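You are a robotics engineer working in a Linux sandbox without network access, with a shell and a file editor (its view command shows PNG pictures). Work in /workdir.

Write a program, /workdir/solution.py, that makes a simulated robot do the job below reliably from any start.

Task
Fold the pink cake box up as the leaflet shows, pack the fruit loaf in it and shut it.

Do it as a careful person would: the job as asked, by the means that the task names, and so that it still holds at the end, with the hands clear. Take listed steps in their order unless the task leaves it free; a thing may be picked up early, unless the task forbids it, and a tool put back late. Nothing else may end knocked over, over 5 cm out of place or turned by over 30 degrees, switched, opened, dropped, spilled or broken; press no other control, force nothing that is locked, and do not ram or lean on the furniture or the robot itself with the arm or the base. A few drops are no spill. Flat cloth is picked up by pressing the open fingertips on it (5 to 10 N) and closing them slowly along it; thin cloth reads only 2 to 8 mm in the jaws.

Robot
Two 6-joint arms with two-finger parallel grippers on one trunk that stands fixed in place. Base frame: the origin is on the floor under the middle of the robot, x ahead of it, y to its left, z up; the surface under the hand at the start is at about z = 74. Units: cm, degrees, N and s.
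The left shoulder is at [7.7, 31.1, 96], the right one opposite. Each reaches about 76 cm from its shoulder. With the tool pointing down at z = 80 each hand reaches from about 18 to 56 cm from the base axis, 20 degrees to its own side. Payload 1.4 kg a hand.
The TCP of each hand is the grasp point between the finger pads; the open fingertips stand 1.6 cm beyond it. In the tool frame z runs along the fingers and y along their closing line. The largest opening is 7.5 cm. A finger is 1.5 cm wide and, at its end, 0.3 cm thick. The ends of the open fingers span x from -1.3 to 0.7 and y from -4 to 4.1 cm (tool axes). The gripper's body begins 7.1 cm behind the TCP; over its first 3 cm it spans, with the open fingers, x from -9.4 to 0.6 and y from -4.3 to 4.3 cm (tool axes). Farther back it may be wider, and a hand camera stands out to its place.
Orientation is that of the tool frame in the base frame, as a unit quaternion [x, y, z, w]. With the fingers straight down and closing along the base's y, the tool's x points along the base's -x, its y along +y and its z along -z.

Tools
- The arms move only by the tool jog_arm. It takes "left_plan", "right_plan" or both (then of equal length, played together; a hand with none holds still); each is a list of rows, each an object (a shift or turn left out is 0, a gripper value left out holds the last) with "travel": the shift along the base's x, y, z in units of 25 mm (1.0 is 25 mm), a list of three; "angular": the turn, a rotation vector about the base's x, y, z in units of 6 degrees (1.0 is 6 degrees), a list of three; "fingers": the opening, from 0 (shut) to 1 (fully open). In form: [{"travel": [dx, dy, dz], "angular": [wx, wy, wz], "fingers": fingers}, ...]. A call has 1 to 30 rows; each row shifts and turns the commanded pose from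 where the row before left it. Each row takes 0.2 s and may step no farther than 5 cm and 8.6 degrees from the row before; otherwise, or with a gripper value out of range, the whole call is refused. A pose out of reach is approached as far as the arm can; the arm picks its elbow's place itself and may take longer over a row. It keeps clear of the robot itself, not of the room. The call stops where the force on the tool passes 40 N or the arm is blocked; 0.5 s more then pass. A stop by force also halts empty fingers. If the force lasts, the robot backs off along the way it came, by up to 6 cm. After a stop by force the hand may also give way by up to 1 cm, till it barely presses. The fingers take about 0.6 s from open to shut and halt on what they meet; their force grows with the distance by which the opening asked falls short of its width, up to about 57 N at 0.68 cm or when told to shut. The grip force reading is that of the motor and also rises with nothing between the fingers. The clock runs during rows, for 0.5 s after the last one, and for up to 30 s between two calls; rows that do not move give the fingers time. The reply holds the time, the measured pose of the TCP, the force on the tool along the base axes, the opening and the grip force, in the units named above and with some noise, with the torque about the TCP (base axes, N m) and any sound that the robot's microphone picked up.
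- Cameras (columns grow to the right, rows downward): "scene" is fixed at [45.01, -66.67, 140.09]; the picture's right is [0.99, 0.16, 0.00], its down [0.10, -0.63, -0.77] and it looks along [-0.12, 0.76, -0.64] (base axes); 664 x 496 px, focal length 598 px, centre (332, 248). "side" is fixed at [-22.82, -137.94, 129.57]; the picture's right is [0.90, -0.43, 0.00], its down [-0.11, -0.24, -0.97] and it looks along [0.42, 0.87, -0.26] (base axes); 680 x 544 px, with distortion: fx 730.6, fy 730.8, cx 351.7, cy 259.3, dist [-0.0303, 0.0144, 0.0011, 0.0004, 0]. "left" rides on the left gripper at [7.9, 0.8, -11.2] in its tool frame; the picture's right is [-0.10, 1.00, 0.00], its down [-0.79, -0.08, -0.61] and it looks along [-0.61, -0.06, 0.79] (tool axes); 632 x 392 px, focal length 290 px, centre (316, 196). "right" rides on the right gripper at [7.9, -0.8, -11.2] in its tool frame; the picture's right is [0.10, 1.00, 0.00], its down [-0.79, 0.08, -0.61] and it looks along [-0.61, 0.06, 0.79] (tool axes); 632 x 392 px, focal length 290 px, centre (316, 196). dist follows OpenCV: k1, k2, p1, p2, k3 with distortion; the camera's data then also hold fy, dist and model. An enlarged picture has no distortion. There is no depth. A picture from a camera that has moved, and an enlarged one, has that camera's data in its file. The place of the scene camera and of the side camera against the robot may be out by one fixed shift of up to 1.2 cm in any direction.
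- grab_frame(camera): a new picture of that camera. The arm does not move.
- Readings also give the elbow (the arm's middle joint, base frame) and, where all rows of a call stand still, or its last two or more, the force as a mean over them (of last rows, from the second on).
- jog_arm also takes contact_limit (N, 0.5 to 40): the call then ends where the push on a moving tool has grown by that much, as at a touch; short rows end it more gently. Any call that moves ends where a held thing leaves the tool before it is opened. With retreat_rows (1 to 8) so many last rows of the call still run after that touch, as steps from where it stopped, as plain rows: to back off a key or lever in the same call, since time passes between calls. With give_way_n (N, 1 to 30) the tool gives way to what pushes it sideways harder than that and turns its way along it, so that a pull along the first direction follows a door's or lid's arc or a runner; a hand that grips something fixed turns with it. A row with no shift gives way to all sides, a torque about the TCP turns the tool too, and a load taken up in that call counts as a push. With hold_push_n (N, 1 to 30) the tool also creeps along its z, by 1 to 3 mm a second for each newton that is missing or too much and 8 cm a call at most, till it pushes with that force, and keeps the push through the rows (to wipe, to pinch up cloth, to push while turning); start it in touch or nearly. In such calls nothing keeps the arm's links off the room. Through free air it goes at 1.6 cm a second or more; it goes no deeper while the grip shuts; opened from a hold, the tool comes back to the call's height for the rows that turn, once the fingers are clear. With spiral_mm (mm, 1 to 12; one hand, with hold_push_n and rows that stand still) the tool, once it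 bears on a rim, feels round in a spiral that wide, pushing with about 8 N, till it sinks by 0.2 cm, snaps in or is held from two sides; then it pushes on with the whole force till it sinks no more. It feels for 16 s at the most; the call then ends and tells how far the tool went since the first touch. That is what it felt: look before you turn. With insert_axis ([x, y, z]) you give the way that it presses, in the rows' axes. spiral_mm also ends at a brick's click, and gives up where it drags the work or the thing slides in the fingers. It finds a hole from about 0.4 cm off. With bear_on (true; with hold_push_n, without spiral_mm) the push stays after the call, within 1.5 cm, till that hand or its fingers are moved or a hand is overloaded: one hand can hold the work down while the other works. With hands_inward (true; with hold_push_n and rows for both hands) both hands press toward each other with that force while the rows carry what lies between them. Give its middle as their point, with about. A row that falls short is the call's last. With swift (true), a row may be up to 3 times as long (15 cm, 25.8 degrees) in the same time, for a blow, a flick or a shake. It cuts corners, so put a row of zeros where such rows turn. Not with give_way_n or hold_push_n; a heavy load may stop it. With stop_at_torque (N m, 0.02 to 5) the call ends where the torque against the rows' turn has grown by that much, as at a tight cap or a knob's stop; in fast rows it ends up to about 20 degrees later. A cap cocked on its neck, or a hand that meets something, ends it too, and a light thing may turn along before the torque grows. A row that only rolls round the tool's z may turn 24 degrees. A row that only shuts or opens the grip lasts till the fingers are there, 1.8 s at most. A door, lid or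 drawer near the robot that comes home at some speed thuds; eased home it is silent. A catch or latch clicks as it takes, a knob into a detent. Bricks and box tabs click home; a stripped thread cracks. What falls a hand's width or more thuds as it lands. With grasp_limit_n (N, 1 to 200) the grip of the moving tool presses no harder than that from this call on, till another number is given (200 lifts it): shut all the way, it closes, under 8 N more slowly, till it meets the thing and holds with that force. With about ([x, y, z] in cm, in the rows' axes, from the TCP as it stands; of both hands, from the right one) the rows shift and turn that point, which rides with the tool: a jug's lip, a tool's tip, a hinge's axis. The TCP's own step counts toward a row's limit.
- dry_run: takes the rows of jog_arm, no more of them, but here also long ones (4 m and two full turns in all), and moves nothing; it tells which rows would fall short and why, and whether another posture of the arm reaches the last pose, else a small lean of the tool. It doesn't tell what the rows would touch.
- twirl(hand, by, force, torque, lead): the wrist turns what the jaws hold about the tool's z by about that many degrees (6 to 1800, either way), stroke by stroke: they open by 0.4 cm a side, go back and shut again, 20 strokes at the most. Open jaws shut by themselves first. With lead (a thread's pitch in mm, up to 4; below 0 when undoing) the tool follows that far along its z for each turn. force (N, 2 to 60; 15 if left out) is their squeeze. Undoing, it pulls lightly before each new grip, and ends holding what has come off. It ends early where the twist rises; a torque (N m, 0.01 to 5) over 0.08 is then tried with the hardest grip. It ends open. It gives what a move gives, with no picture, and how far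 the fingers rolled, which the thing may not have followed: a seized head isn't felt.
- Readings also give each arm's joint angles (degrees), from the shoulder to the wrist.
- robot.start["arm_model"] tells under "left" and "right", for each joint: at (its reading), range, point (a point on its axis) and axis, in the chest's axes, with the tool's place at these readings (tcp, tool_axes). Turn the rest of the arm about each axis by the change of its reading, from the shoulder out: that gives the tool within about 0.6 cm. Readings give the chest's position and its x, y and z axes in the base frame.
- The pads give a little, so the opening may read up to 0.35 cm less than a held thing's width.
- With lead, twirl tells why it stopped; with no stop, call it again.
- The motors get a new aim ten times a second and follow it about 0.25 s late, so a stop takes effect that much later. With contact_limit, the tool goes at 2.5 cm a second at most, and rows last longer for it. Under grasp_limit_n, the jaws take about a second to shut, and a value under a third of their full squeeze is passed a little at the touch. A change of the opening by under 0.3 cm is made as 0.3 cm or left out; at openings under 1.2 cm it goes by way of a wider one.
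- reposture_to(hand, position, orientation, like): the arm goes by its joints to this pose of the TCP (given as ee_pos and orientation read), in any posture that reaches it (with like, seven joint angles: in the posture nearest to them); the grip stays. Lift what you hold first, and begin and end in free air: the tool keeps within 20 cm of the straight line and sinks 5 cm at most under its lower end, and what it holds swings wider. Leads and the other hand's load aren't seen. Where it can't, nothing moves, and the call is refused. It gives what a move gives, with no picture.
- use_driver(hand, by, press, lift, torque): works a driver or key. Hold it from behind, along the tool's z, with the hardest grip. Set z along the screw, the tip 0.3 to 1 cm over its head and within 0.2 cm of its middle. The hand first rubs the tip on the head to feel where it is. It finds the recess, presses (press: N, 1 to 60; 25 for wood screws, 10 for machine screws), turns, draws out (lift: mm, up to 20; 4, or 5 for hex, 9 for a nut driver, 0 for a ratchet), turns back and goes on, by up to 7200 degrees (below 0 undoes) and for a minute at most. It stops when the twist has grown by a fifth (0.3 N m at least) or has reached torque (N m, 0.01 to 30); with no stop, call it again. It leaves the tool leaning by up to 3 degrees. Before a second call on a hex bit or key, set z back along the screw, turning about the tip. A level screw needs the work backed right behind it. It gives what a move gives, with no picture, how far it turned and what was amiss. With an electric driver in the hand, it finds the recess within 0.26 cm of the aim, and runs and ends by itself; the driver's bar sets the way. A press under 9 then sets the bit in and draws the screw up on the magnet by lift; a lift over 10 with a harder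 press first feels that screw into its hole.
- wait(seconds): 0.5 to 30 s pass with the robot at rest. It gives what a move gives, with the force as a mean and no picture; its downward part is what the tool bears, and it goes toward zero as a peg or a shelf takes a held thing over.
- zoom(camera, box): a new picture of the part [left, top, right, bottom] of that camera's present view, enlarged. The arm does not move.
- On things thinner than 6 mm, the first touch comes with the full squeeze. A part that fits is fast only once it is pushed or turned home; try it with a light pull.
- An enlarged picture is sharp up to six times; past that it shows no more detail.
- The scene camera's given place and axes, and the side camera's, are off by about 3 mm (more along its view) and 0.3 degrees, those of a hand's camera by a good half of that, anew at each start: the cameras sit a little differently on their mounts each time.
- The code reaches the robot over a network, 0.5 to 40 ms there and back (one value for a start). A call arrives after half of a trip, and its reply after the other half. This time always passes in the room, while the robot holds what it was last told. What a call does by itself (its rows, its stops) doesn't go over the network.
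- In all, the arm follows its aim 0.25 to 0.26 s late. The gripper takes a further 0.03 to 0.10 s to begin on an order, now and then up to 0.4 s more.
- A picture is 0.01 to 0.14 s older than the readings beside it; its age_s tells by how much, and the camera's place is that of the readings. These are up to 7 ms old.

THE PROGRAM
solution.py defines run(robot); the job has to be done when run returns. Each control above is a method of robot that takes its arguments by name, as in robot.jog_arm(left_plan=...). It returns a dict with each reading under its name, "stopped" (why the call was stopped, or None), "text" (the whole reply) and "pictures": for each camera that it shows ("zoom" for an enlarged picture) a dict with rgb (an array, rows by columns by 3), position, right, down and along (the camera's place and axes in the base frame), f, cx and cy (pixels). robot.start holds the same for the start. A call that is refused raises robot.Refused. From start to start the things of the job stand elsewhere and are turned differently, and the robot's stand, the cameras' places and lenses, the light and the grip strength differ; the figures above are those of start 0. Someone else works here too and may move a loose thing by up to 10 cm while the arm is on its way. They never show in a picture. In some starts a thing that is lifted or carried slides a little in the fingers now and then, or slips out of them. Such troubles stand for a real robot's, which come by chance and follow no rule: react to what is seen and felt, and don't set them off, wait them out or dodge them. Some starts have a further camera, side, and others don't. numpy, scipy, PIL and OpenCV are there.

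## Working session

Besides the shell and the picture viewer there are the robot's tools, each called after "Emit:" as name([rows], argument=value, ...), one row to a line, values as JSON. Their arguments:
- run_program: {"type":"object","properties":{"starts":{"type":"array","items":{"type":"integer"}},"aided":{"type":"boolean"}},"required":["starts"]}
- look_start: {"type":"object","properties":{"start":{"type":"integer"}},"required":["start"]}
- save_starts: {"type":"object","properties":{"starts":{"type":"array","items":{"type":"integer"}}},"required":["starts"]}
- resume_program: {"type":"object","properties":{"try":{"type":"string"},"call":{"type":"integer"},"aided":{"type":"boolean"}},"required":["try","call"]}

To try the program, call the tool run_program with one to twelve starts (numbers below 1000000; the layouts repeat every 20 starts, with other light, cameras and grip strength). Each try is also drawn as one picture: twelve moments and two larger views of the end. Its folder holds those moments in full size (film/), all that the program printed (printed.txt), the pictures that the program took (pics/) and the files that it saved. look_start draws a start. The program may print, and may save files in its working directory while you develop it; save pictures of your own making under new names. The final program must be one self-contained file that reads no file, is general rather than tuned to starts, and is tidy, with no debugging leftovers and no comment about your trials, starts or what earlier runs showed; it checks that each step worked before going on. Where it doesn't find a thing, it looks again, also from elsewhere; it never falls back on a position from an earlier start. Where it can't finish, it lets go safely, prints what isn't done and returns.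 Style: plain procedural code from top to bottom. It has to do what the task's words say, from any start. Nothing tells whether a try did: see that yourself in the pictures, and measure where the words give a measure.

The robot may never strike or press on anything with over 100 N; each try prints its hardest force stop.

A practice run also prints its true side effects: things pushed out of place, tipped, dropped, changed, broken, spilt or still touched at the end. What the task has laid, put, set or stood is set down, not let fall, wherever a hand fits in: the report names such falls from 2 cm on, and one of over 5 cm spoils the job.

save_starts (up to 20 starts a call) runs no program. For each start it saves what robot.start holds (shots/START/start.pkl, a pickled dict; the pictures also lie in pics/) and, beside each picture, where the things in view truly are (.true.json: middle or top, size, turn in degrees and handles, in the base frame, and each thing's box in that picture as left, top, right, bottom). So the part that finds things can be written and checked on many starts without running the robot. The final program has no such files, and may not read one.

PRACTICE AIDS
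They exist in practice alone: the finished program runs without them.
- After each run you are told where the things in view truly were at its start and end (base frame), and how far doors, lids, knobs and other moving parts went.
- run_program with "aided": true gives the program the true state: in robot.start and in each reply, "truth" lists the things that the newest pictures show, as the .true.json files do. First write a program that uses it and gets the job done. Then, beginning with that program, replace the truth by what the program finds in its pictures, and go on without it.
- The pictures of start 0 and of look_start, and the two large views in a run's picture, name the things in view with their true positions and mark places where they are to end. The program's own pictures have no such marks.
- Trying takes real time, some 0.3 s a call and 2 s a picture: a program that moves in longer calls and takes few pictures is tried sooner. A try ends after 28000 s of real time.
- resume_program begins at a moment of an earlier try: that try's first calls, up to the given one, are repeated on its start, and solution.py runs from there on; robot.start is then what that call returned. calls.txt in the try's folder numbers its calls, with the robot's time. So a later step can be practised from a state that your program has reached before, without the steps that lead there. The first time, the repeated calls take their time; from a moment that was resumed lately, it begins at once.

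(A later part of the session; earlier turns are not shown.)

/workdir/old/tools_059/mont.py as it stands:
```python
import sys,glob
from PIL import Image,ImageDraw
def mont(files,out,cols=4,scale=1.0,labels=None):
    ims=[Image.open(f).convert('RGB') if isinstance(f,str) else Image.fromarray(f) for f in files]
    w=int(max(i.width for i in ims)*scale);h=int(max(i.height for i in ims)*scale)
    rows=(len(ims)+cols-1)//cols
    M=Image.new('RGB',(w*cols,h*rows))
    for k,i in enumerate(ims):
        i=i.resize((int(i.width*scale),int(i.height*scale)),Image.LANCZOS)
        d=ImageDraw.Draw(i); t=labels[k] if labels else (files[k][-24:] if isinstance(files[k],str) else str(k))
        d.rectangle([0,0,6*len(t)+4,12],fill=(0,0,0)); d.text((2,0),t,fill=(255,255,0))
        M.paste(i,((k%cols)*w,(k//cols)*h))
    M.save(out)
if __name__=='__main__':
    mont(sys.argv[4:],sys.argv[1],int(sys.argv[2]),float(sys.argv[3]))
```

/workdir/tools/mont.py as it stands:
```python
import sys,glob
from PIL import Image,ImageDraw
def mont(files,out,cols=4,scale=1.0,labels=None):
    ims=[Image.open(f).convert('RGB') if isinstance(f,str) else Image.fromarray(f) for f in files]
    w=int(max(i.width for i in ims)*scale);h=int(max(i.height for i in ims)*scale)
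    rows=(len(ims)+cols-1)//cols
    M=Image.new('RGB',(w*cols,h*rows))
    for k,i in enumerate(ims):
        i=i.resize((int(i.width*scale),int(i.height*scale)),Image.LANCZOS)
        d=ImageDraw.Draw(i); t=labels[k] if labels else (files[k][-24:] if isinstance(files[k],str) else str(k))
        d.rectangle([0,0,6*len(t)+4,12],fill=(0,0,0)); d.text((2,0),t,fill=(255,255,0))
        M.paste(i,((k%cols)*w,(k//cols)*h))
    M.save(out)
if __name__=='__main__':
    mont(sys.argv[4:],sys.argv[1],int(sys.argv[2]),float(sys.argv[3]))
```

```bash
cd /workdir && sed -n 1,205p src/task.py
```

```text
# ---------------------------------------------------------------- handling the box

DOWN = np.array([0.0, 0.0, -1.0])
# Where the box is brought (x, y, yaw) for both hands to reach each fold.
FOR_SIDES, FOR_FRONT, FOR_BACK, FOR_LID = (39, -0.5, -90), (37.5, -5, 0), (36, -11, 0), (33, -2.3, -3)
FOR_BACK_EAR = {-1: (41, -9, -2), 1: FOR_BACK}
FOR_WING = {-1: (48.5, -10, 18), 1: (37, -13, 31)}
JAWS = 5.0


def other(hand):
    return HANDS[hand == 'left']


def named(part, s):
    return part + ('R' if s > 0 else 'L')


def cos(deg):
    return np.cos(np.radians(deg))


def sin(deg):
    return np.sin(np.radians(deg))


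def require(fact, trouble):
    if not fact:
        raise Failed(trouble)


def opening(hand):
    return S['reading'][hand + '_width']


def sided(s, point, facing, lean=0.0, toward=0.0, **options):
    """hand_at for the box's right side (s = 1), or its mirror image for the left (s = -1)."""
    if s < 0:
        point, facing, toward = np.array(point, float) * [-1, 1, 1], 180 - facing, 180 - toward
    return hand_at(point, facing, lean, toward, **options)


def over(x, y, z, facing=180.0, lean=0.0, toward=0.0):
    """hand_at in the base frame."""
    return hand_at([x, y, z], facing, lean, toward, frame=pose(p=[0, 0, TABLE + CARD / 2]))


def aside(hand):
    return over(30, 24 if hand == 'left' else -28, 15)


def pinch_card(hand, what):
    grip(4, **{hand: 0})
    require(opening(hand) > 0.08, 'the fingers missed ' + what)


def press(hand, T, force):
    """Holds the card down with the shut fingertips."""
    move({hand: raised(T, 0.6)}, 6, free=True)
    move({hand: [T, T]}, 3, push={hand: [0 * DOWN, force * DOWN]})


def let_go(hand, dz):
    T = S['aim'][hand]
    move({hand: [T, raised(T, dz)]}, 8)
    loosen((0.3, 1))


def is_at(place, slack=1.0):
    return np.linalg.norm(S['x'][:2] - place[:2]) < slack and abs(wrap(S['x'][2] - place[2])) < 3 * slack


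def find_box(views=(), **ranges):
    """Looks for the box from above, with all cameras, and from other places if it isn't seen."""
    if views and locate_box(views):
        return
    high = 5 * (angle('back') > 15 or 'back' in ranges)
    for x, y, z in ((32, np.clip(S['x'][1], -5, 8), 16), (27, 2, 20), (30, 12, 16), (37, -3, 16)):
        travel({'left': over(x - high, y + 14, max(z, 16 + high), 180, 3 * high, 120), 'right': over(x, y - 14 - high, z)}, z + high)
        if locate_box([grab(name) for name in S['robot'].start['pictures']], **ranges):
            return
    raise Failed('the box is not to be seen')


def along_table(hand, track):
    """The poses of a hand whose fingertips follow points on the card. It leans to its shoulder as far as its reach needs,
    and far out the left hand turns its body away from the leaflet."""
    facings = np.interp(track[:, 0], [34, 41], [180, 155 if hand == 'left' else 180])
    for lean in range(0, 40, 8):
        path = [over(*p, CARD, facing, lean, swing(hand, *p) + 180) for p, facing in zip(track, facings)]
        if reaches(hand, *(raised(T, 5) for T in path)):
            break
    return path


def drag(tracks, force=11.0):
    """Presses shut fingertips on the card and draws it along: {hand: points on the table}."""
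    paths = {h: along_table(h, t) for h, t in tracks.items()}
    travel({h: raised(p[0], 1.7) for h, p in paths.items()}, 9, width={h: 0 for h in tracks})
    move({h: [p[0], p[0]] for h, p in paths.items()}, 3, push={h: [0 * DOWN, force * DOWN] for h in tracks})
    pushes = {}
    for h, t in tracks.items():
        d = np.diff(t, axis=0)
        pull = np.c_[0.56 * d / np.maximum(np.linalg.norm(d, axis=1), 0.05)[:, None], -np.ones(len(d))] * force
        pushes[h] = np.vstack([pull[0], pull])
    move(paths, 7, push=pushes)
    move({h: [p[-1], p[-1], raised(p[-1], 4)] for h, p in paths.items()}, 8,
         push={h: [force / 2 * DOWN, 0 * DOWN, 0 * DOWN] for h in tracks})


def place_blank():
    """Drags the flat blank to where both hands can work on it, turning it where it is clear of the things around."""
    middle = np.array([0, 3.0, 0])
    for drags in range(12):
        if is_at(FOR_SIDES, 1 + 0.1 * drags):
            return
        centre, here, yaw = S['x'][:2].copy(), apply(box(), middle)[:2], S['x'][2]
        spin = wrap(FOR_SIDES[2] - yaw)
        there = apply(box_frame(*FOR_SIDES), middle)[:2] if abs(spin) < 35 else np.array([38.0, 2] if spin > 0 else [37.0, -1])
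        if np.linalg.norm(centre - [38, 1]) > 8:
            hand = 'left' if centre[1] > 0 else 'right'
            start, spin = centre + [np.clip(31 - centre[0], 0, 6), 0], 0.0
            shift = np.array([min(38 - centre[0], 41 - start[0]), np.clip(centre[1], -3, 2) - centre[1]])
            there = here + shift
            travel({other(hand): aside(other(hand))})
            drag({hand: np.linspace(start, start + shift / 0.9, 5)})
        else:
            spin = np.clip(spin, -50, 50)
            lead, steps = np.radians(spin / 0.8), np.linspace(0, 1, 7)[:, None]
            spokes = (centre - here) @ [1, 1j] + 2.5 + np.array([10.5j, -10.5j]) * np.exp(-0.5j * lead)
            drag({h: here + steps * (there - here) / 0.85 + (spoke * np.exp(1j * lead * steps)).view(float)
                  for h, spoke in zip(HANDS, spokes)})
        S['x'][:3] = *(there - turn([0, 0, 1], yaw + spin)[:2, :2] @ middle[:2]), yaw + spin
        find_box()
    raise Failed('the blank does not come to the working place')


def slide_held(hand, *stops):
    """Slides the gripped box through places (x, y, yaw) on the table."""
    hold = np.linalg.inv(box()) @ S['aim'][hand]
    stops = np.vstack([[*S['x'][:2], stops[0][2] + wrap(S['x'][2] - stops[0][2])], stops])
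    move({hand: [box_frame(*p) @ hold for a, b in zip(stops, stops[1:]) for p in np.linspace(a, b, 5)[1:]]}, 8, free=True)
    settle(hand)
    S['x'][:3] = stops[-1]
    loosen((0.6, 3))


def carry_by_side(s, *stops):
    """Takes the box by the top of a side and slides it through places."""
    hand = 'right' if s > 0 else 'left'

    def at(z):
        return sided(s, [7.65 + 4.5 * cos(angle(named('side', s))), -2, z], -90)
    travel({hand: at(8), other(hand): aside(other(hand))}, 9, width={hand: 3})
    look(hand)
    move({hand: [at(7.5), at(3.8)]}, 6, free=True)
    pinch_card(hand, 'the side')
    slide_held(hand, *stops)
    grip(**{hand: 3})
    move({hand: at(9)}, 8, free=True)
    look(hand)


def on_wall(z):
    """The pose of a hand astride the front wall, its fingertips at a height."""
    return hand_at([-2.6, -4.75, z], 180)


def hold_front(place=None):
    """Grips the finished front wall with the right hand and brings the box to a place."""
    if not 0.6 < opening('right') < 1.2 or S['width']['right'] > 0:
        travel({'right': on_wall(8)}, 8, width={'right': 3})
        look('right')
        move({'right': [on_wall(7.5), on_wall(3.4)]}, 6, free=True)
        settle('right')
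        grip(4, right=0)
        require(0.6 < opening('right') < 1.2, 'the fingers missed the front wall')
        loosen((0.2, 1))
    if place and not is_at(place):
        if angle('back') > 15:
            travel({'left': over(31, 16, 19, 180, 12, 120)}, 19)
        slide_held('right', place)
        look('right')


def leave_front():
    grip(right=3)
    move({'right': [on_wall(8), hand_at([-2.6, -21, 12], 180)]}, 12, free=True)


# ---------------------------------------------------------------- the leaflet's steps

def survey(**ranges):
    travel({'right': sided(1, [12, -4, 14], -85), 'left': sided(-1, [12, -4, 14], -85)})
    look('left', 'right', **ranges)


def ready_for_sides():
    standing = [s for s in (1, -1) if angle(named('side', s)) > 70]
    if not is_at(FOR_SIDES, 1 if S['again'] else 2.2):
        carry_by_side(standing[0], FOR_SIDES) if standing else place_blank()
```

```bash
cd /workdir && sed -n 500,790p src/task.py
```

```text
    require(angle('flap') > 48, 'the flap stays at %.0f degrees' % angle('flap'))


def on_lid(back, lid, y, z, slant, finger, tilt):
    """The left hand's pose with one fingertip at a place (y, z) in the lid's frame. The fingers slant against the lid,
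    and the hand tilts toward the robot."""
    F, ref = panel_frames(box(), {'back': back, 'lid': lid})['lid'], TIP + [0.6, finger, 0]
    return hand_at([0, y, z], 180, 90 + slant, 90, ref, F) @ hinge(ref, [0, 1, 0], -tilt)


def on_flap(back, lid, flap, r, tilt, slant=90.0):
    """The pose of the left hand, opened to JAWS, with one fingertip on the flap, r from its crease, and the other on the
    lid, or off it where the slant is limited."""
    y, z = 19.8 + r * cos(flap) + CARD / 2 * sin(flap), CARD / 2 * (1 - cos(flap)) + r * sin(flap)
    return on_lid(back, lid, y, z, min(slant, np.degrees(np.arccos(z / JAWS))), -JAWS / 2, tilt)


def watching():
    """Where the right hand's camera sees the box from the front, clear of the left hand."""
    return hand_at([-3, -16.5, 5], 183, 48, -87)


def shut_lid():
    """Takes the corner of lid and flap between the open fingers, bends the flap in, brings it down inside the front wall
    and presses the lid home. The flap is bent as little as will do, since only its spring holds the lid shut;
    the right camera follows the box, which may slide meanwhile."""
    def bring(turned, flap, r):
        back = min(np.interp(turned, [back0 + lid0, 90 + 1.3 * lid0], [back0, 90]), np.interp(turned, [136, 145], [90, 86]))
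        force, along = np.interp(flap, [65, 112], [0.8, 3]), min(turned, 118)
        move({'left': on_flap(back, turned - back, flap, r, tilt, 0.4 * turned + 5)}, 4,
             push={'left': box()[:3, 1:3] @ [-force * cos(along), -force * sin(along)]})
        expect(6, back=back, lid=turned - back, flap=flap)
        if turned > 130:
            settle('left', within=0.2)
        else:
            loosen((0.2, 1))
            attempt(look, 'right')
    if angle('back') + angle('lid') > 172:
        return
    require(angle('lid') < 40, 'the lid has sprung open, and its wings now catch on the back ears')
    if not is_at(FOR_LID, 1.5):
        hold_front(FOR_LID)
        leave_front()
    tilt = next((t for t in range(15, 30, 2) if reaches('left', on_flap(86, 66, 111, 3.3, t - 3))), 30)
    travel({'right': watching()}, 10, width={'right': 7.5})
    if angle('lid') < 15:
        survey_lid()
        travel({'left': raised(on_flap(86, 66, 111, 3.3, tilt), 1)}, 18)
        look('left', 'right')
    survey_lid()
    back0, lid0, flap0 = angle('back'), angle('lid'), angle('flap')
    travel({'left': on_flap(back0, lid0, flap0 - 45, 4.8, tilt, 22)}, 18, width={'left': JAWS})
    move({'left': on_flap(back0, lid0, flap0 - 4, 3.6, tilt, 0.4 * (back0 + lid0) + 5)}, 4, free=True)
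    for turned in (56, 66, 78, 92, 107, 122):
        if turned > back0 + lid0 + 5:
            bring(turned, min(flap0 + 1.3 * (turned - back0 - lid0), 95), 3.6)
    for more in (0, 8, 16):
        for turned, flap, r in ((136, 103, 3.6), (145, 113, 3.6), (152, 114, 3.3), (159, 114, 2.8)):
            bring(turned, flap + more, r)
        if tool('left')[2, 3] - S['aim']['left'][2, 3] < 0.6:
            break
    else:
        raise Failed('the flap stands on the front wall')
    path = [on_lid(88, turned - 88, 14.7, 0, slant, 3.5, tilt) for turned, slant in ((163, 70), (165, 86), (173, 95), (182, 104))]
    # The shut lid may stop the arm; the look afterwards tells whether the press has worked.
    attempt(move, {'left': path}, 3, width={'left': 7}, push={'left': np.outer([3, 3.5, 6, 10], DOWN)}, ref=TIP + [0.6, 3.5, 0])
    wait(8)
    let_go('left', 9)
    expect(3, back=88, lid=92, flap=88)
    loosen((0.6, 2))
    survey_lid(back=(20, 92), lid=(0, 96))
    require(angle('back') + angle('lid') > 172, 'the lid does not stay shut')


# ---------------------------------------------------------------- the loaf

PARKING = (50.0, -25.5, 180.0)
OVER_WALLS = 8.6


def find_loaf():
    """Where the loaf lies (x, y, yaw), by the camera that shows it best; the hands look about for it if none does."""
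    for x, y in ((None, None), (33, -18), (28, -2), (30, -32), (42, -24)):
        if x:
            travel({'right': over(x, y, 17), 'left': aside('left')}, 17)
        seen = [see_loaf(grab(name)) for name in S['robot'].start['pictures'] if name != 'left' or x]
        seen = min(filter(None, seen), key=lambda s: s[3], default=None)
        if seen and seen[3] < 5:
            return seen[:3]
    raise Failed('the loaf is not to be seen')


def loaf_frame(x, y, yaw, z=0.0):
    return pose(turn([0, 0, 1], yaw), [x, y, TABLE + CARD / 2 + z])


def take_loaf(x, y, yaw):
    """Goes down over the loaf in steps, with a look after each, and afresh if it no longer lies between the open fingers;
    then grips it lightly across its middle. Far out the hand leans, along the loaf only, so that the pads stay upright.
    Returns where the loaf lies and the hand's pose in that frame."""
    for _ in range(6):
        home = swing('right', x, y) + 180
        yaw = home + (yaw - home + 90) % 180 - 90
        holds = [hand_at([0.6, 0, 0.6 + 0.01 * lean], 0, lean, frame=pose(p=[0, 0, CARD / 2])) for lean in range(0, 40, 5)]
        hold = next((H for H in holds if reaches('right', *(loaf_frame(x, y, yaw, z) @ H for z in (0, 9)))), holds[-1])
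        travel({'right': loaf_frame(x, y, yaw, 7) @ hold}, 8.5, width={'right': 7.5})
        settle('right')
        for z in (3, 1.7, 0):
            seen = see_loaf(grab('right')) or (x, y, yaw, 9)
            spin = (seen[2] - yaw + 90) % 180 - 90
            if np.hypot(seen[0] - x, seen[1] - y) + abs(spin) / 10 > 1.5 or seen[3] > 4:
                break
            x, y, yaw = seen[0], seen[1], yaw + spin
            move({'right': loaf_frame(x, y, yaw, z) @ hold}, 6, free=True)
            require(tool('right')[2, 3] - S['aim']['right'][2, 3] < 1.2, 'the fingers stand on something')
        else:
            settle('right')
            grip(9, right=0, grasp_limit_n=3.5)
            S['taken at'] = S['aim']['right']
            holding_loaf()
            return (x, y, yaw), hold
        move({'right': loaf_frame(x, y, yaw, 7) @ hold}, 8, free=True)
        x, y, yaw = find_loaf()
    raise Failed('the loaf is not seen clearly')


def holding_loaf():
    S['loaded'] = 3 < opening('right') < 5.8
    require(S['loaded'], 'the loaf is not in the fingers')


def put_loaf(T, width):
    holding_loaf()
    move({'right': T}, 5, free=True)
    grip(4, right=width, grasp_limit_n=200)
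    S['loaded'] = False
    move({'right': raised(T, 8)}, 7, free=True)


def lift_loaf_over(T):
    """Takes the loaf up, higher than the walls, and across till it is above a pose."""
    here, above = S['aim']['right'], raised(T, OVER_WALLS)
    move({'right': [raised(here, above[2, 3] - here[2, 3]), above]}, 8, free=True)


def put_loaf_back():
    lift_loaf_over(S['taken at'])
    put_loaf(raised(S['taken at'], 0.1), 7.5)


def park_loaf():
    """Sets the loaf down at the far right, clear of the folding."""
    place = find_loaf()
    if np.hypot(place[0] - PARKING[0], place[1] - PARKING[1]) < 2.5:
        return
    (x, y, yaw), hold = take_loaf(*place)
    move({'right': [loaf_frame(x, y, yaw, 1.3) @ hold, loaf_frame(*PARKING, 1.3) @ hold]}, 8, free=True)
    put_loaf(loaf_frame(*PARKING, 0.1) @ hold, 7.5)
    seen = see_loaf(grab('right'))
    require(seen and np.hypot(seen[0] - PARKING[0], seen[1] - PARKING[1]) < 3, 'the loaf is not where it was put')


def loaf_is_in():
    travel({'right': hand_at([0, 0, 9.5], 180)}, 9, width={'right': 7.5})
    seen = see_loaf(look('right')[0], CARD)
    if not seen:
        return False
    x, y, _ = apply(np.linalg.inv(box()), [*seen[:2], TABLE])
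    return abs(x) < 2.3 and abs(y) < 2.2 and seen[3] < 4


def box_has_moved():
    """Looks at the box with all cameras while the loaf is in the fingers, and searches for it if it is not there."""
    before, views = S['x'][:3].copy(), [grab(name) for name in S['robot'].start['pictures']]
    require(agreement(views, S['x']) > 0.55 or locate_box(views), 'the box is not to be seen')
    holding_loaf()
    return not is_at(before, 1.2)


def pack_loaf():
    """Carries the loaf low to the box, lifts it over the front wall and lowers it inside, with a look after each step.
    If the loaf lies too near the wall for a finger, the box is first drawn away from it."""
    def at(y, z):
        return loaf_frame(*apply(box(), [0, y, 0])[:2], S['x'][2] + 180, z) @ hold

    def step(T):
        move({'right': T}, 7, free=True)
        return not box_has_moved()
    travel({'left': aside('left')}, 19)
    if S['again'] and loaf_is_in():
        return
    place = find_loaf()
    across, along, _ = apply(np.linalg.inv(box()), [*place[:2], TABLE])
    if abs(across) < 14 and -10.5 < along < -4:
        hold_front((*apply(box(), [0, 4, 0])[:2], S['x'][2]))
        leave_front()
    (x, y, yaw), hold = take_loaf(*place)
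    step(loaf_frame(x, y, yaw, 1.5) @ hold)
    if apply(np.linalg.inv(box()), [x, y, TABLE])[1] < -12:
        step(at(-11.5, 1.5))
    for _ in range(4):
        lift_loaf_over(at(0.1, 0))
        if not box_has_moved() and step(at(0.1, 5)) and step(at(0.1, 0.4)):
            break
    else:
        raise Failed('the box does not stay in its place')
    put_loaf(at(0.1, 0.4), 5.7)
    require(loaf_is_in(), 'the loaf does not lie in the box')


# ---------------------------------------------------------------- the job

def clear_hands():
    """Sets down what is carried, opens the fingers and draws both hands back."""
    for hand in HANDS:
        take_over(hand)
    if S['loaded'] and attempt(put_loaf_back) and S['loaded']:
        drop = max(0.0, apply(tool('right'), TIP)[2] - TABLE - 1.2)
        attempt(move, {'right': raised(S['aim']['right'], -drop)}, 3, contact_limit=10)
        S['loaded'] = False
    attempt(grip, 4, grasp_limit_n=200, **{h: min(opening(h) + 2, 7.5) for h in HANDS})
    for hand in HANDS:
        for shift in (-3 * S['aim'][hand][:3, 2], -3 * S['aim'][hand][:3, 2], -4 * DOWN, -4 * DOWN):
            if apply(S['aim'][hand], TIP)[2] < TABLE + 17:
                attempt(move, {hand: pose(p=shift) @ S['aim'][hand]}, 8)
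        attempt(anchor, hand)


def attempt(action, *arguments, **options):
    """Does an action; returns what went wrong, or None."""
    try:
        action(*arguments, **options)
    except (Failed, S['robot'].Refused, np.linalg.LinAlgError) as trouble:
        return str(trouble) or 'the robot refused'


def begin():
    """Finds how the cameras sit on the hands, and where the blank lies."""
    pictures = S['robot'].start['pictures']
    for hand in HANDS:
        calibrate_mount(hand, pictures[hand])
    find_box([view_of(name, pic) for name, pic in pictures.items()])
    for hand in HANDS:
        S['aim'][hand] = tool(hand)


# What each step is called, what does it, and the creases that it moves with the ranges that they may then be in.
STEPS = [('find the blank', begin, (), {}),
         ('put the loaf aside', park_loaf, (), {}),
         ('place the blank', place_blank, (), {}),
         ('fold the right side up', fold_side, (1,), {'sideR': (0, 110)}),
         ('fold the left side up', fold_side, (-1,), {'sideL': (0, 110)}),
         ('turn the right front ear in', fold_front_ear, (1,), {'fearR': (-40, 110)}),
         ('turn the left front ear in', fold_front_ear, (-1,), {'fearL': (-40, 110)}),
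         ('fold and lock the front wall', fold_front, (), {'front': (0, 92), 'top': (0, 92), 'inner': (0, 112)}),
         ('turn the left back ear in', fold_back_ear, (-1,), {'bearL': (-40, 120)}),
         ('turn the right back ear in', fold_back_ear, (1,), {'bearR': (-40, 120)}),
         ('fold the back wall up', raise_back, (), {'back': (0, 70), 'lid': (0, 70)}),
         ('fold the left wing in', fold_wing, (-1,), {'back': (20, 60), 'wingL': (0, 110)}),
         ('fold the right wing in', fold_wing, (1,), {'back': (20, 60), 'wingR': (0, 110)}),
         ('fold the flap in', fold_flap, (), {'back': (20, 60), 'flap': (-12, 90)}),
         ('pack the loaf', pack_loaf, (), {}),
         ('shut the lid', shut_lid, (), {'back': (20, 92), 'lid': (0, 96), 'flap': (20, 100)})]


def do_step(action, arguments, ranges):
    """Does a step, with a fresh look and a new try when it goes wrong. Returns the last trouble, or None."""
    S['again'] = False
    trouble = attempt(action, *arguments)
    for _ in range(4):
        if not trouble:
            break
        S['again'] = True
        clear_hands()
        trouble = attempt(find_box, **ranges) or attempt(action, *arguments)
    return trouble


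def run(robot):
    start_estimate()
    start_motion(robot)
    for k, (what, *step) in enumerate(STEPS):
        trouble = do_step(*step)
        if trouble:
            clear_hands()
            print('Could not %s: %s. Not done: %s.' % (what, trouble, ', '.join(s[0] for s in STEPS[k:])))
            return
    print('The box is folded, packed and shut.')
```

```bash
cd /workdir && cat src/move.py src/find.py
```

```text
# ---------------------------------------------------------------- moving the arms

TIP = np.array([0.0, 0.0, 1.6])
STIFFNESS = np.array([80.0, 80, 80, 10, 10, 10])


class Failed(Exception):
    """A step can't be done."""


def start_motion(robot):
    r = robot.start
    S.update(robot=robot, reading=r, arm={h: load_arm(r, h) for h in HANDS}, width={h: r[h + '_width'] for h in HANDS},
             lag={h: np.array([[0.45, 1.6, 1.1, 1.1, 0.45, 0.6], [-0.45, -1.9, -1.3, -1.3, -0.45, -0.6]]) for h in HANDS},
             clicks=0, loaded=False, again=False, command={}, goal={}, aim={}, way={}, run={}, push={}, strain={})
    for h in HANDS:
        take_over(h)


def joints(hand):
    return inverse(S['arm'][hand], read_pose(S['reading'], hand), read_joints(S['reading'], hand))[0]


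def take_over(hand):
    """Starts the hand's command afresh from where it stands."""
    S['command'][hand], S['goal'][hand] = joints(hand), joints(hand)
    S['aim'][hand], S['way'][hand], S['run'][hand] = tool(hand), np.zeros(6), np.zeros(6)
    S['push'][hand], S['strain'][hand] = np.zeros(3), np.zeros(6)


def anchor(hand):
    """Tells the robot a free hand's command as a whole pose: after a stop, rows would start from a pose that isn't known."""
    T, r = forward(S['arm'][hand], S['command'][hand]), S['reading']
    S['reading'] = S['robot'].reposture_to(hand=hand, position=T[:3, 3].tolist(), like=list(r[hand + '_joint angles']),
                                           orientation=Rot.from_matrix(T[:3, :3]).as_quat().tolist())


def strain(hand, q, force, ref):
    """By how many degrees the soft joints must be led for a point of the hand to push with a force."""
    T, J, _ = forward(S['arm'][hand], q, True)
    torque = np.degrees(J[:3]).T @ force + J[3:].T @ np.cross(T[:3, :3] @ ref, force)
    return np.degrees(torque / 100 / STIFFNESS)


def solve(hand, T, q):
    """The joint readings at which the hand truly has this pose, or None."""
    arm = S['arm'][hand]
    for _ in range(3):
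        last = q
        q, miss = inverse(arm, nudged(T, -error_basis(hand, q) @ S['x'][ERROR_AT[hand]]), q)
        if np.abs(q - last).max() < 1:
            break
    room = np.minimum(q - arm['range'][:, 0], arm['range'][:, 1] - q)
    return q if miss < 0.01 and (room > [3, 3, 8, 3, 3, 3]).all() else None


def between(A, B, t):
    return pose(Rot.from_rotvec(t * rotvec(B[:3, :3] @ A[:3, :3].T), degrees=True).as_matrix() @ A[:3, :3],
                A[:3, 3] + t * (B[:3, 3] - A[:3, 3]))


def rows_between(hand, start, end, count=None):
    """The equal rows from one joint command to another; as few as the step limits allow unless a count is given."""
    A, B = forward(S['arm'][hand], start), forward(S['arm'][hand], end)
    shift, spin = B[:3, 3] - A[:3, 3], rotvec(B[:3, :3] @ A[:3, :3].T)
    n = count or int(max(np.linalg.norm(shift) / 4.8, np.linalg.norm(spin) / 8.4)) + 1
    return [{'travel': (shift / n / 2.5).tolist(), 'angular': (spin / n / 6).tolist()} for _ in range(n)]


def send(commands, widths, **options):
    """Plays joint commands ({hand: list}) and finger openings ({hand: list}) as rows.
    The robot stops whenever card or cake leaves a grip, or a soft arm sways about its aim; then the rest is played
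    and the caller checks the outcome."""
    count, done, stops = len(next(iter(commands.values()))), 0, 0
    commands = {h: commands.get(h, [S['command'][h]] * count) for h in HANDS}
    while done < count:
        rows, steps, last = {h: [] for h in HANDS}, [], dict(S['command'])
        for i in range(done, count):
            n = max(len(rows_between(h, last[h], commands[h][i])) for h in HANDS)
            if steps and len(steps) + n > 30:
                break
            for h in HANDS:
                fingers = {'fingers': float(np.clip(widths[h][i] / 7.5, 0, 1))} if h in widths else {}
                rows[h] += [{**row, **fingers} for row in rows_between(h, last[h], commands[h][i], n)]
                last[h] = commands[h][i]
            steps += [i] * n
        r = S['reading'] = S['robot'].jog_arm(left_plan=rows['left'], right_plan=rows['right'], **options)
        S['clicks'] += sum(line.count('click') for line in r['text'].splitlines() if line.startswith('heard'))
        trouble = r['stopped'] or next((k + ': ' + str(r[k]) for k in r if 'out of reach' in k), None)
        if not trouble:
            S['command'], done = last, steps[-1] + 1
            continue
        row = re.search(r'row (\d+)', trouble)
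        done = steps[min(int(row[1]), len(steps)) - 1 if row else -1]
        behind = max(np.linalg.norm(forward(S['arm'][h], commands[h][done])[:3, 3] - r[h + '_ee_pos']) for h in HANDS)
        if 'left the tool' in trouble and stops < 6 or 'was blocked;' in trouble and behind < 2.5 and not stops:
            S['command'], stops = {h: joints(h) for h in HANDS}, stops + 1
        else:
            for h in HANDS:
                take_over(h)
            raise Failed(trouble)
    S['width'].update({h: w[-1] for h, w in widths.items()})


def follow(goals, widths=None, strains=None, free=False, rest=1, **options):
    """Leads the arms through joint goals, each command ahead of its goal by the joint's friction."""
    commands, widths = {}, {h: list(w) + [w[-1]] * rest for h, w in (widths or {}).items()}
    for h, path in goals.items():
        commands[h], c = [], S['command'][h]
        for q, lead in zip(path, strains[h] if strains else np.zeros((len(path), 6))):
            d = q - S['goal'][h]
            give = d + 0.05 * (lead - S['strain'][h])
            way = np.where(np.abs(give) > 0.01, np.sign(give), S['way'][h])
            c = np.where(way == S['way'][h], c + d - S['strain'][h], q + np.where(way > 0, *S['lag'][h])) + lead
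            S['strain'][h] = lead
            S['run'][h] = np.where(way == S['way'][h], S['run'][h], 0) + np.abs(d)
            S['goal'][h], S['way'][h] = q, way
            commands[h].append(c)
        commands[h] += [c] * rest
    send(commands, widths, **options)
    for h in goals if free else ():
        lead = S['command'][h] - joints(h)
        for j in np.nonzero(S['run'][h] > 1.5)[0]:
            lag = S['lag'][h][int(S['way'][h][j] < 0)]
            lag[j] += 0.4 * np.clip(lead[j] - lag[j], -1, 1)


def move(paths, speed=12.0, width=None, push=None, ref=TIP, **options):
    """Moves the hands together along straight lines through true poses ({hand: pose or list}).
    width and push give a hand's opening, and the force that its point ref is to exert, at each pose."""
    paths = {h: [S['aim'][h]] + (p if isinstance(p, list) else [p]) for h, p in paths.items()}
    goals, widths = {h: [] for h in paths}, {h: [] for h in width or {}}
    jaws = {h: [S['width'][h]] + list(np.broadcast_to(w, len(paths[h]) - 1)) for h, w in (width or {}).items()}
    forces = {h: np.vstack([S['push'][h], np.broadcast_to((push or {}).get(h, np.zeros(3)), (len(p) - 1, 3))])
              for h, p in paths.items()}
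    strains = {h: [] for h in paths}
    for k in range(len(next(iter(paths.values()))) - 1):
        far = max(max(np.linalg.norm(p[k + 1][:3, 3] - p[k][:3, 3]) / (0.2 * speed), np.linalg.norm(forces[h][k + 1] - forces[h][k]) / 4,
                      np.linalg.norm(rotvec(p[k + 1][:3, :3] @ p[k][:3, :3].T)) / min(7.0, 1.2 * speed)) for h, p in paths.items())
        n = max(1, int(far + 0.999))
        for h, p in paths.items():
            for t in np.arange(1, n + 1) / n:
                q = solve(h, between(p[k], p[k + 1], t), goals[h][-1] if goals[h] else S['goal'][h])
                if q is None:
                    raise Failed('the %s hand does not reach %s' % (h, p[k + 1][:3, 3].round(1)))
                goals[h].append(q)
                strains[h].append(strain(h, q, forces[h][k] + t * (forces[h][k + 1] - forces[h][k]), ref))
                if h in widths:
                    widths[h].append(jaws[h][k] + t * (jaws[h][k + 1] - jaws[h][k]))
    for h, p in paths.items():
        S['aim'][h], S['push'][h] = p[-1], forces[h][-1]
    follow(goals, widths, strains, **options)


def settle(*hands, within=0.1):
    """Corrects free hands till they are where they are meant to be."""
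    for _ in range(3):
        commands = {}
        for h in hands:
            T, A = tool(h), S['aim'][h]
            if np.linalg.norm(apply(T, TIP) - apply(A, TIP)) > within or np.linalg.norm(rotvec(T[:3, :3] @ A[:3, :3].T)) > 1.2:
                q = solve(h, A, S['goal'][h])
                if q is None:
                    continue
                miss = q - joints(h)
                way = np.where(np.abs(miss) > 0.08, np.sign(miss), S['way'][h])
                c = np.where(way == S['way'][h], S['command'][h] + miss, q + np.where(way > 0, *S['lag'][h]) + S['strain'][h])
                S['goal'][h], S['way'][h], S['run'][h] = q, way, np.zeros(6)
                commands[h] = [c] * 2
        if not commands:
            return
        send(commands, {})


def grip(rest=3, **widths):
    """Sets the openings of hands that stand still. Before a hand opens, its arm stops straining."""
    options = {k: widths.pop(k) for k in list(widths) if k not in HANDS}
    slack = {h: [joints(h)] for h, w in widths.items() if w > S['width'][h]}
    if slack:
        send(slack, {})
    for h in slack:
        S['way'][h], S['strain'][h], S['push'][h] = np.zeros(6), np.zeros(6), np.zeros(3)
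    send({h: [S['command'][h]] * rest for h in widths}, {h: [w] * rest for h, w in widths.items()}, **options)


def swing(hand, x, y):
    """The azimuth from the hand's shoulder to a place."""
    foot = S['arm'][hand]['point'][0]
    return np.degrees(np.arctan2(y - foot[1], x - foot[0]))


def posture(hand, T):
    """Joint readings for a pose, whatever the arm's present posture."""
    for roll in (0, -80, 80):
        q = solve(hand, T, np.array([swing(hand, *T[:2, 3]), 30, 90, 50, 90, roll]))
        if q is not None:
            return q
    return None


def reaches(hand, *poses):
    return all(posture(hand, T) is not None for T in poses)


def travel(targets, height=8.0, width=None, speed=18.0):
    """Takes free hands up, over at a height above the table (or as high as they reach), and down to poses."""
    def lifted(hand, T):
        lift = max(0.0, TABLE + height - apply(T, TIP)[2])
        return next((raised(T, dz) for dz in np.linspace(lift, 0, 8) if reaches(hand, raised(T, dz + 0.3))), T)
    for h, T in targets.items():
        if not reaches(h, T):
            raise Failed('the %s hand does not reach %s' % (h, T[:3, 3].round(1)))
    move({h: lifted(h, S['aim'][h]) for h in targets}, speed, free=True)
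    above = {h: lifted(h, T) for h, T in targets.items()}
    ends = {h: posture(h, T) for h, T in above.items()}
    n = int(max(np.abs((q - S['goal'][h]) / [4, 4, 5, 6, 6, 7]).max() for h, q in ends.items())) + 1
    follow({h: np.linspace(S['goal'][h], q, n + 1)[1:] for h, q in ends.items()},
           {h: np.linspace(S['width'][h], w, n + 1)[1:] for h, w in (width or {}).items()}, free=True)
    S['aim'].update(above)
    if any(not np.allclose(above[h], T) for h, T in targets.items()):
        move(targets, min(speed, 10), free=True)


def wait(seconds):
    S['reading'] = S['robot'].wait(seconds=seconds)


def hand_at(point, facing, lean=0.0, toward=0.0, ref=TIP, frame=None):
    """The tool pose, in the box's frame, with its point ref at the given point (z from the table), its camera side
    turned to the azimuth facing, and its body leaning by lean degrees to the azimuth toward."""
    R = turn([-np.sin(np.radians(toward)), np.cos(np.radians(toward)), 0], lean) @ turn([0, 0, 1], facing) @ np.diag([1.0, -1, -1])
    return (box() if frame is None else frame) @ pose(R, np.asarray(point, float) - [0, 0, CARD / 2] - R @ ref)


def raised(T, dz):
    return pose(p=[0, 0, dz]) @ T


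def tip(hand, ref=TIP):
    """Where a point of the hand is, in the box's frame with z from the table."""
    return apply(np.linalg.inv(box()) @ tool(hand), ref) + [0, 0, CARD / 2]


# ---------------------------------------------------------------- finding the box and the loaf

CELL = 0.5
GRID = np.stack(np.meshgrid(np.arange(-10, 90, CELL), np.arange(-50, 62, CELL), [TABLE + CARD], indexing='ij'), -1)[:, :, 0]


def wrap(deg):
    return (deg + 180) % 360 - 180


def tally(views, x):
    """How many outline points are found in the views, and how many should be: those before other card needn't."""
    hits = total = 0
    for view in views:
        place_camera(view, x)
        R, target, ok = match_outline(view, frames(x), 4)
        found = ok & (np.linalg.norm(target - R[:, 4:6], axis=1) < 3)
        backed = profiles(render(view, frames(x)), R[:, 4:6], R[:, 6:8], np.array([6.0]))[:, 0] > 0 if len(R) else found
        hits, total = hits + found.sum(), total + (found | ~backed).sum()
    return hits, total


def agreement(views, x):
    hits, total = tally(views, x)
    return hits / max(total, 60)


def likeness(views, x):
    """Rates an estimate: outline that is there counts for it; outline that isn't, and wrongly coloured areas, against it."""
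    hits, total = tally(views, x)
    wrong = 0
    for view in views:
        drawn = render(view, frames(x), 4) > 0
        seen, blind = (m[2::4, 2::4][:drawn.shape[0], :drawn.shape[1]] for m in (view['mask'], view['hidden'] | view['crust']))
        wrong += ((drawn != seen) & ~blind).sum()
    return hits - 0.5 * (total - hits) - 0.15 * wrong


def scan_crease(views, name, angles):
    """Sets a crease to that one of the angles at which the box is most like the views."""
    def at(a):
        x = S['x'].copy()
        x[ANGLE_AT[name]] = a
        return x
    expect(4, **{name: max(angles, key=lambda a: likeness(views, at(a)))})


def table_map(view):
    """What a view says of each cell of the table: above 0 where pink card hides it, below 0 where it is bare."""
    u = project(view['pic'], view['C'], GRID).astype(np.float32)
    evidence = np.where(view['mask'], 1, np.where(view['hidden'], 0, -0.5)).astype(np.float32)
    weight = ((GRID - view['C'][:3, 3]) @ view['C'][:3, 2] > 3) * (1 if view['name'] in HANDS else 2)
    return (cv2.remap(evidence, u[..., 0], u[..., 1], cv2.INTER_NEAREST) * weight).astype(np.float32)


def shadow(view, x, half=56):
    """The cells round the box's middle that it hides from the camera."""
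    out, eye = np.zeros((2 * half + 1, 2 * half + 1), np.float32), view['C'][:3, 3]
    for name, T in frames(x).items():
        P = apply(T, np.c_[PANELS[name]['poly'], np.zeros(len(PANELS[name]['poly']))])
        P = eye + (P - eye) * ((TABLE + CARD - eye[2]) / np.minimum(P[:, 2] - eye[2], -2))[:, None]
        cv2.fillPoly(out, [np.round((P[:, 1::-1] - x[1::-1]) / CELL + half).astype(np.int32)], 1)
    return out


def likely_places(views):
    """Tries the box, folded as it is, at all places and turns. Returns the three best unlike ones."""
    maps, found, best = [table_map(v) for v in views], [], []
    near = np.linalg.norm(GRID[..., :2] - [38, 8], axis=2) < 36
    for yaw in range(-180, 180, 6):
        x = np.r_[S['x'][:2], yaw, S['x'][3:]]
        score = near * sum(cv2.dilate(cv2.filter2D(m, -1, shadow(v, x), borderType=cv2.BORDER_CONSTANT),
                                      np.ones((9, 9) if v['name'] in HANDS else (3, 3))) for v, m in zip(views, maps))
        cell = np.unravel_index(np.argmax(cv2.GaussianBlur(score, (0, 0), 2)), score.shape)
        found.append((score.max(), *GRID[cell][:2], yaw))
    for _, *place in sorted(found, reverse=True):
        if all(abs(wrap(place[2] - p[2])) > 25 for p in best):
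            best.append(place)
    return best[:3]


def fit_creases(views, spans, ranges):
    """As fit; the creases whose angle is in doubt are first searched for over their ranges (low, high)."""
    loosen(**{name: 15 for name in ranges})
    x, P = fit(views, S['x'], spans)
    if not ranges:
        return x, P
    before, S['x'] = S['x'], x
    for name in list(ranges) * min(len(ranges), 2):
        scan_crease(views, name, np.arange(ranges[name][0], ranges[name][1] + 1, 4))
        before[ANGLE_AT[name]] = angle(name)
    x, S['x'] = S['x'], before
    return fit(views, x, (6, 4, 3, 3))


def locate_box(views, **ranges):
    """Finds the box anywhere in the views. Tells whether it did."""
    before, fits = (S['x'], S['P']), []
    for place in [before[0][:3]] + likely_places(views):
        S['x'], S['P'] = np.r_[place, before[0][3:]], before[1].copy()
        S['P'][:3] = S['P'][:, :3] = 0
        loosen((1.5, 4))
        x, P = fit_creases(views, (40, 30, 20, 12, 8, 5, 3, 3), ranges)
        fits.append((agreement(views, x), x, P))
    quality, x, P = max(fits, key=lambda f: f[0])
    S['x'], S['P'] = (x, P) if quality > 0.6 else before
    for view in views:
        place_camera(view, S['x'])
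    return quality > 0.6


def look(*cameras, **ranges):
    """Updates the estimate from new pictures."""
    views = [grab(name, box()[:3, 3]) for name in cameras]
    x, P = fit_creases(views, (25, 15, 8, 5, 3, 3), ranges)
    if agreement(views, x) < 0.5:
        raise Failed('the box is not where it was')
    S['x'], S['P'] = x, P
    return views


def on_plane(view, pixels, z):
    """Where the rays through pixels meet the level z."""
    pic, C = view['pic'], view['C']
    rays = np.c_[(np.asarray(pixels, float) + 0.5 - [pic['cx'], pic['cy']]) / pic['f'], np.ones(len(pixels))] @ C[:3, :3].T
    return C[:3, 3] + rays * ((z - C[2, 3]) / np.minimum(rays[:, 2], -0.05))[:, None]


def see_loaf(view, height=0.0):
    """The top of a loaf that stands at a height above the table, as (x, y, yaw, how far its outline is from a whole loaf's), or None."""
    mask = cv2.morphologyEx(view['crust'].astype(np.uint8), cv2.MORPH_OPEN, np.ones((3, 3), np.uint8))
    mask = cv2.morphologyEx(mask, cv2.MORPH_CLOSE, np.ones((9, 9), np.uint8))
    best = None
    for contour in cv2.findContours(mask, cv2.RETR_EXTERNAL, cv2.CHAIN_APPROX_NONE)[0]:
        P = on_plane(view, contour[:, 0], TABLE + height + 2.65)[:, :2].astype(np.float32)
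        (x, y), (a, b), yaw = cv2.minAreaRect(P)
        if a < b:
            a, b, yaw = b, a, yaw + 90
        misfit = abs(a - 10.9) + 2 * abs(b - 5.1)
        if a * b > 8 and a < 16 and b < 9 and 12 < x < 70 and abs(y) < 50 and (best is None or misfit < best[3]):
            best = x, y, yaw, misfit
    return best
```

```bash
cd /workdir && cat src/dev.py mk.sh; ls runs/117_start144/pics | grep png | tail -50 | tr '\n' ' '
```

```text
# ---- dev overlay (never part of the final program)
import pickle, time, sys, os, traceback, contextlib
np.set_printoptions(precision=2, suppress=True, linewidth=200)
NAMES={'front wall':'front','wall top':'top','inner wall':'inner','back wall':'back','lid':'lid','lid flap':'flap','right side':'sideR','left side':'sideL','right lid wing':'wingR','left lid wing':'wingL','right front ear':'fearR','left front ear':'fearL','right back ear':'bearR','left back ear':'bearL'}
DEV={'n':0,'depth':0,'last':{},'box':None,'loaf':None,'truth':{},'snap':(),'views':[],'stop':99,'resume':None,'retry':True,'keep':True}
def things(): return DEV['truth']
def true_angles(): return {NAMES[n[14:]]:t['now'] for n,t in things().items() if n[14:] in NAMES and 'now' in t}
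def true_box():
    t=things().get('pink cake box'); return t and np.array([*t['centre'][:2],t['yaw']])
def true_loaf():
    t=things().get('fruit loaf'); return t and np.array([*t['centre'][:2],t['yaw'],t['centre'][2]-TABLE])
def say(tag,*hands):
    r=S['reading']; a=true_angles()
    s='%s #%d t%.0f '%(tag,S['robot'].n,r['clock'])+' '.join('%s %.0f'%(k,v) for k,v in sorted(a.items()) if abs(v-DEV['last'].get(k,0))>1.5)
    DEV['last'].update({k:v for k,v in a.items() if abs(v-DEV['last'].get(k,0))>1.5})
    if 'lock_front' in tag: s+=' <%.1f %.1f %.1f>'%(a['front'],a['top'],a['inner'])
    if DEV.get('fine'):
        t=things()['pink cake box']; e=(np.array(t['centre'])-box()[:3,3])@box()[:3,:3]
        s=s[:s.index(' t',len(tag))]+' <%.0f %.0f %.0f> e %s tilt %s'%(a['back'],a['lid'],a['flap'],e.round(2),t.get('tilt'))
    for key,now in () if DEV.get('fine') else (('box',true_box()),('loaf',true_loaf())):
        if now is not None and (DEV[key] is None or np.abs((now-DEV[key])*([1,1,0.3,1][:len(now)])).max()>0.25):
            DEV[key]=now; s+=' | %s %s'%(key,now.round(1))
    t=things().get('pink cake box')
    if t and t.get('tilt',0)>3: s+=' tilt %.0f'%t['tilt']
    for h in hands:
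        A=S['aim'][h];T=tool(h)
        s+=' | %s tip %s off %s F %s w %.2f'%(h[0],tip(h).round(1),((apply(T,TIP)-apply(A,TIP))@box()[:3,:3]).round(1),(np.array(r[h+'_force'])@box()[:3,:3]).round(0),r[h+'_width'])
    print(re.sub(r'\[ ','[',re.sub(r' +',' ',s)))
def draw(view,x,scale=1):
    im=cv2.resize(view['pic']['rgb'],None,fx=scale,fy=scale,interpolation=cv2.INTER_CUBIC)
    hid=cv2.resize(view['hidden'].astype(np.uint8),im.shape[1::-1])>0
    im[hid,2]=np.minimum(im[hid,2].astype(int)+50,255)
    R,t,ok=match_outline(view,frames(x),3)
    for r,o in zip(R,ok):
        cv2.circle(im,tuple(np.round(((r[4:6]+0.5)*scale-0.5)*4).astype(int)),5,(0,255,0) if o else (0,80,255),-1,cv2.LINE_AA,2)
    return im
def keep(tag,v,overlay=False):
    DEV['n']+=1
    cv2.imwrite('s%03d_%s.jpg'%(DEV['n'],tag),(draw(v,S['x']) if overlay else v['pic']['rgb'])[:,:,::-1])
def snap(tag,*names,radius=15):
    for n in names: keep(tag+'_'+n,_grab(n,box()[:3,3]+[0,0,3],radius))
def state(): return {k:v for k,v in S.items() if k!='robot'}
class Counted:
    def __init__(s,robot): s._r=robot; s.n=0; s.start=robot.start; s.Refused=robot.Refused; s.take(robot.start)
    def take(s,r): DEV['truth'].update({t['name']:t for t in r.get('truth',[])})
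    def __getattr__(s,k):
        f=getattr(s._r,k)
        def g(**kw):
            s.n+=1
            r=f(**kw); s.take(r)
            for l in r['text'].split('\n'):
                if k in('jog_arm','wait') and not l.startswith(('head pan','left_','right_','clock','chest','left joints','right joints','truth','[','{',' ')): print('  NOTE',s.n,l[:160])
            return r
        return g
def where(depth=2):
    f=sys._getframe(depth)
    while f.f_code.co_name in ('attempt','<listcomp>','<genexpr>','<dictcomp>'): f=f.f_back
    return '%s:%d'%(f.f_code.co_name,f.f_lineno)
def traced(f,hands):
    def g(*a,**k):
        DEV['depth']+=1
        try: return f(*a,**k)
        finally:
            DEV['depth']-=1
            if not DEV['depth']: say(' %s %s'%(f.__name__[0],where()),*hands(a,k))
    return g
move=traced(move,lambda a,k:a[0]); travel=traced(travel,lambda a,k:()); grip=traced(grip,lambda a,k:[h for h in k if h in HANDS]); wait=traced(wait,lambda a,k:()); settle=traced(settle,lambda a,k:a)
_grab,_look,_locate,_see_loaf,_attempt=grab,look,locate_box,see_loaf,attempt
def grab(*a,**k):
    v=_grab(*a,**k); DEV['views'].append(v); return v
def report(tag,views,before,extra):
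    b=true_box(); t=true_angles(); e=S['x'][:3]-b if b is not None else np.zeros(3); e[2]=wrap(e[2])
    print('LOOK %d %s #%d agree %s err %s '%(DEV['n']+1,tag,S['robot'].n,' '.join('%d/%d'%tally([v],S['x']) for v in views),e.round(1))+' '.join('%s %.0f/%.0f'%(k,angle(k),v) for k,v in sorted(t.items()) if abs(angle(k)-v)>3.5),'cpu %.1f'%(time.process_time()-DEV['t0']))
    if DEV['keep']:
        pickle.dump({'tag':tag,'before':before,'extra':extra,'truth':(b,t),'arm':S['arm'],'views':[{**{k:v[k] for k in ('name','read','basis') if k in v},'pic':{**v['pic'],'rgb':cv2.imencode('.jpg',v['pic']['rgb'],[1,95,cv2.IMWRITE_JPEG_SAMPLING_FACTOR,cv2.IMWRITE_JPEG_SAMPLING_FACTOR_444])[1]}} for v in views]},open('l%03d.pkl'%(DEV['n']+1),'wb'))
    for v in views: keep(tag.split(':')[0]+'_'+v['name'],v,True)
def look(*a,**k):
    DEV['views']=[]; before=S['x'].copy(),S['P'].copy(); DEV['t0']=time.process_time(); tag=where()
    try: return _look(*a,**k)
    finally: report(tag,DEV['views'],before,k)
def locate_box(views,**k):
    before=S['x'].copy(),S['P'].copy(); DEV['t0']=time.process_time()
    ok=_locate(views,**k); report('locate:%s'%ok,views,before,k or None); return ok
def see_loaf(view,*a):
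    s=_see_loaf(view,*a); t=true_loaf()
    print('LOAF',DEV['n']+1,view['name'],s and np.round(s,1),'err',s and t is not None and np.round([s[0]-t[0],s[1]-t[1],(s[2]-t[2]+90)%180-90],1)); keep('loaf_'+view['name'],view)
    return s
def attempt(action,*a,**k):
    trouble=_attempt(action,*a,**k)
    if trouble:
        print('TROUBLE',action.__name__,a if action.__name__ not in('move','grip') else '',trouble,'#%d'%S['robot'].n)
        if not DEV['retry']: snap('trouble',*[n for n in S['robot'].start['pictures'] if n!='scene']); raise SystemExit
    return trouble
def checkpoint(name):
    pickle.dump((state(),S['robot'].n,S['robot'].start,{k:DEV[k] for k in ('truth','last')}),open('cp_%s.pkl'%name,'wb'))
def restore(robot,path):
    s,robot.n,robot.start,d=pickle.load(open(path,'rb')); S.update(s); DEV.update(d); S['robot']=robot
def main(robot):
    first=0
    if DEV['resume']:
        path,first=glob_one(robot.start); restore(robot,path)
    else:
        start_estimate(); start_motion(robot)
    for k,(what,*step) in enumerate(STEPS):
        if k<first: continue
        if k>=DEV['stop']: checkpoint(k); print('STOP %d #%d t%.0f'%(k,robot.n,S['reading']['clock'])); break
        checkpoint(k); print('STEP %d %s #%d t%.0f'%(k,what,robot.n,S['reading']['clock']))
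        trouble=do_step(*step)
        if trouble:
            clear_hands(); print('GAVE UP',what,trouble); break
    else: print('FINISHED')
    print('END',' '.join('%s %.0f'%kv for kv in sorted(true_angles().items())),'box',true_box(),'loaf',true_loaf(),'t%.0f'%S['reading']['clock'])
def glob_one(start):
    import glob
    best=None
    for log in [f for n in np.atleast_1d(DEV['resume']) for f in glob.glob('/workdir/runs/%03d_*/log.txt'%n)]:
        for m in re.finditer(r'^(?:STEP|STOP) (\d+) .*?t(\d+)$',open(log).read(),re.M):
            if abs(int(m[2])-start['clock'])<6:
                path=log.replace('log.txt','cp_%s.pkl'%m[1]); r=pickle.load(open(path,'rb'))[0]['reading']
                d=sum(np.abs(np.array(r[h+'_ee_pos'])-start[h+'_ee_pos']).sum() for h in HANDS)+0.001*abs(r['clock']-start['clock'])
                if best is None or d<best[0]: best=d,path,int(m[1])
    print('RESUME',best)
    return best[1:]
def run(robot):
    with open('log.txt','w',buffering=1) as f, contextlib.redirect_stdout(f):
        try: main(Counted(robot))
        except SystemExit: pass
        except Exception: print(traceback.format_exc()[-1200:])
#!/bin/bash
# mk.sh final | mk.sh 'python lines for the dev build'
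cd /workdir; cat src/kin.py src/model.py src/see.py src/est.py src/find.py src/move.py src/task.py > build.py
if [ "$1" != final ]; then cat src/dev.py >> build.py; echo -e "$1" >> build.py; [ -n "$2" ] && cat "$2" >> build.py; fi
python3 -m py_compile build.py && cp build.py solution.py
396_left.png 397_right.png 404_right.png 408_left.png 409_right.png 421_left.png 422_right.png 427_right.png 431_left.png 432_right.png 449_left.png 450_right.png 454_scene.png 455_right.png 456_side.png 463_right.png 465_right.png 467_right.png 474_scene.png 475_right.png 476_left.png 477_side.png 479_scene.png 480_right.png 481_left.png 482_side.png 484_scene.png 485_right.png 486_left.png 487_side.png 489_scene.png 490_right.png 491_left.png 492_side.png 507_scene.png 508_right.png 509_left.png 510_side.png 523_scene.png 524_right.png 525_left.png 526_side.png 538_scene.png 539_right.png 540_left.png 541_side.png 553_scene.png 554_right.png 555_left.png 556_side.png 
```

```bash
cd /workdir && P=runs/117_start144/pics; python3 tools/mont.py v/a.png 4 0.62 $P/454_scene.png $P/455_right.png $P/463_right.png $P/467_right.png $P/474_scene.png $P/475_right.png $P/479_scene.png $P/480_right.png $P/484_scene.png $P/485_right.png $P/489_scene.png $P/490_right.png $P/507_scene.png $P/508_right.png $P/510_side.png $P/556_side.png
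```

```text
(no output)
```

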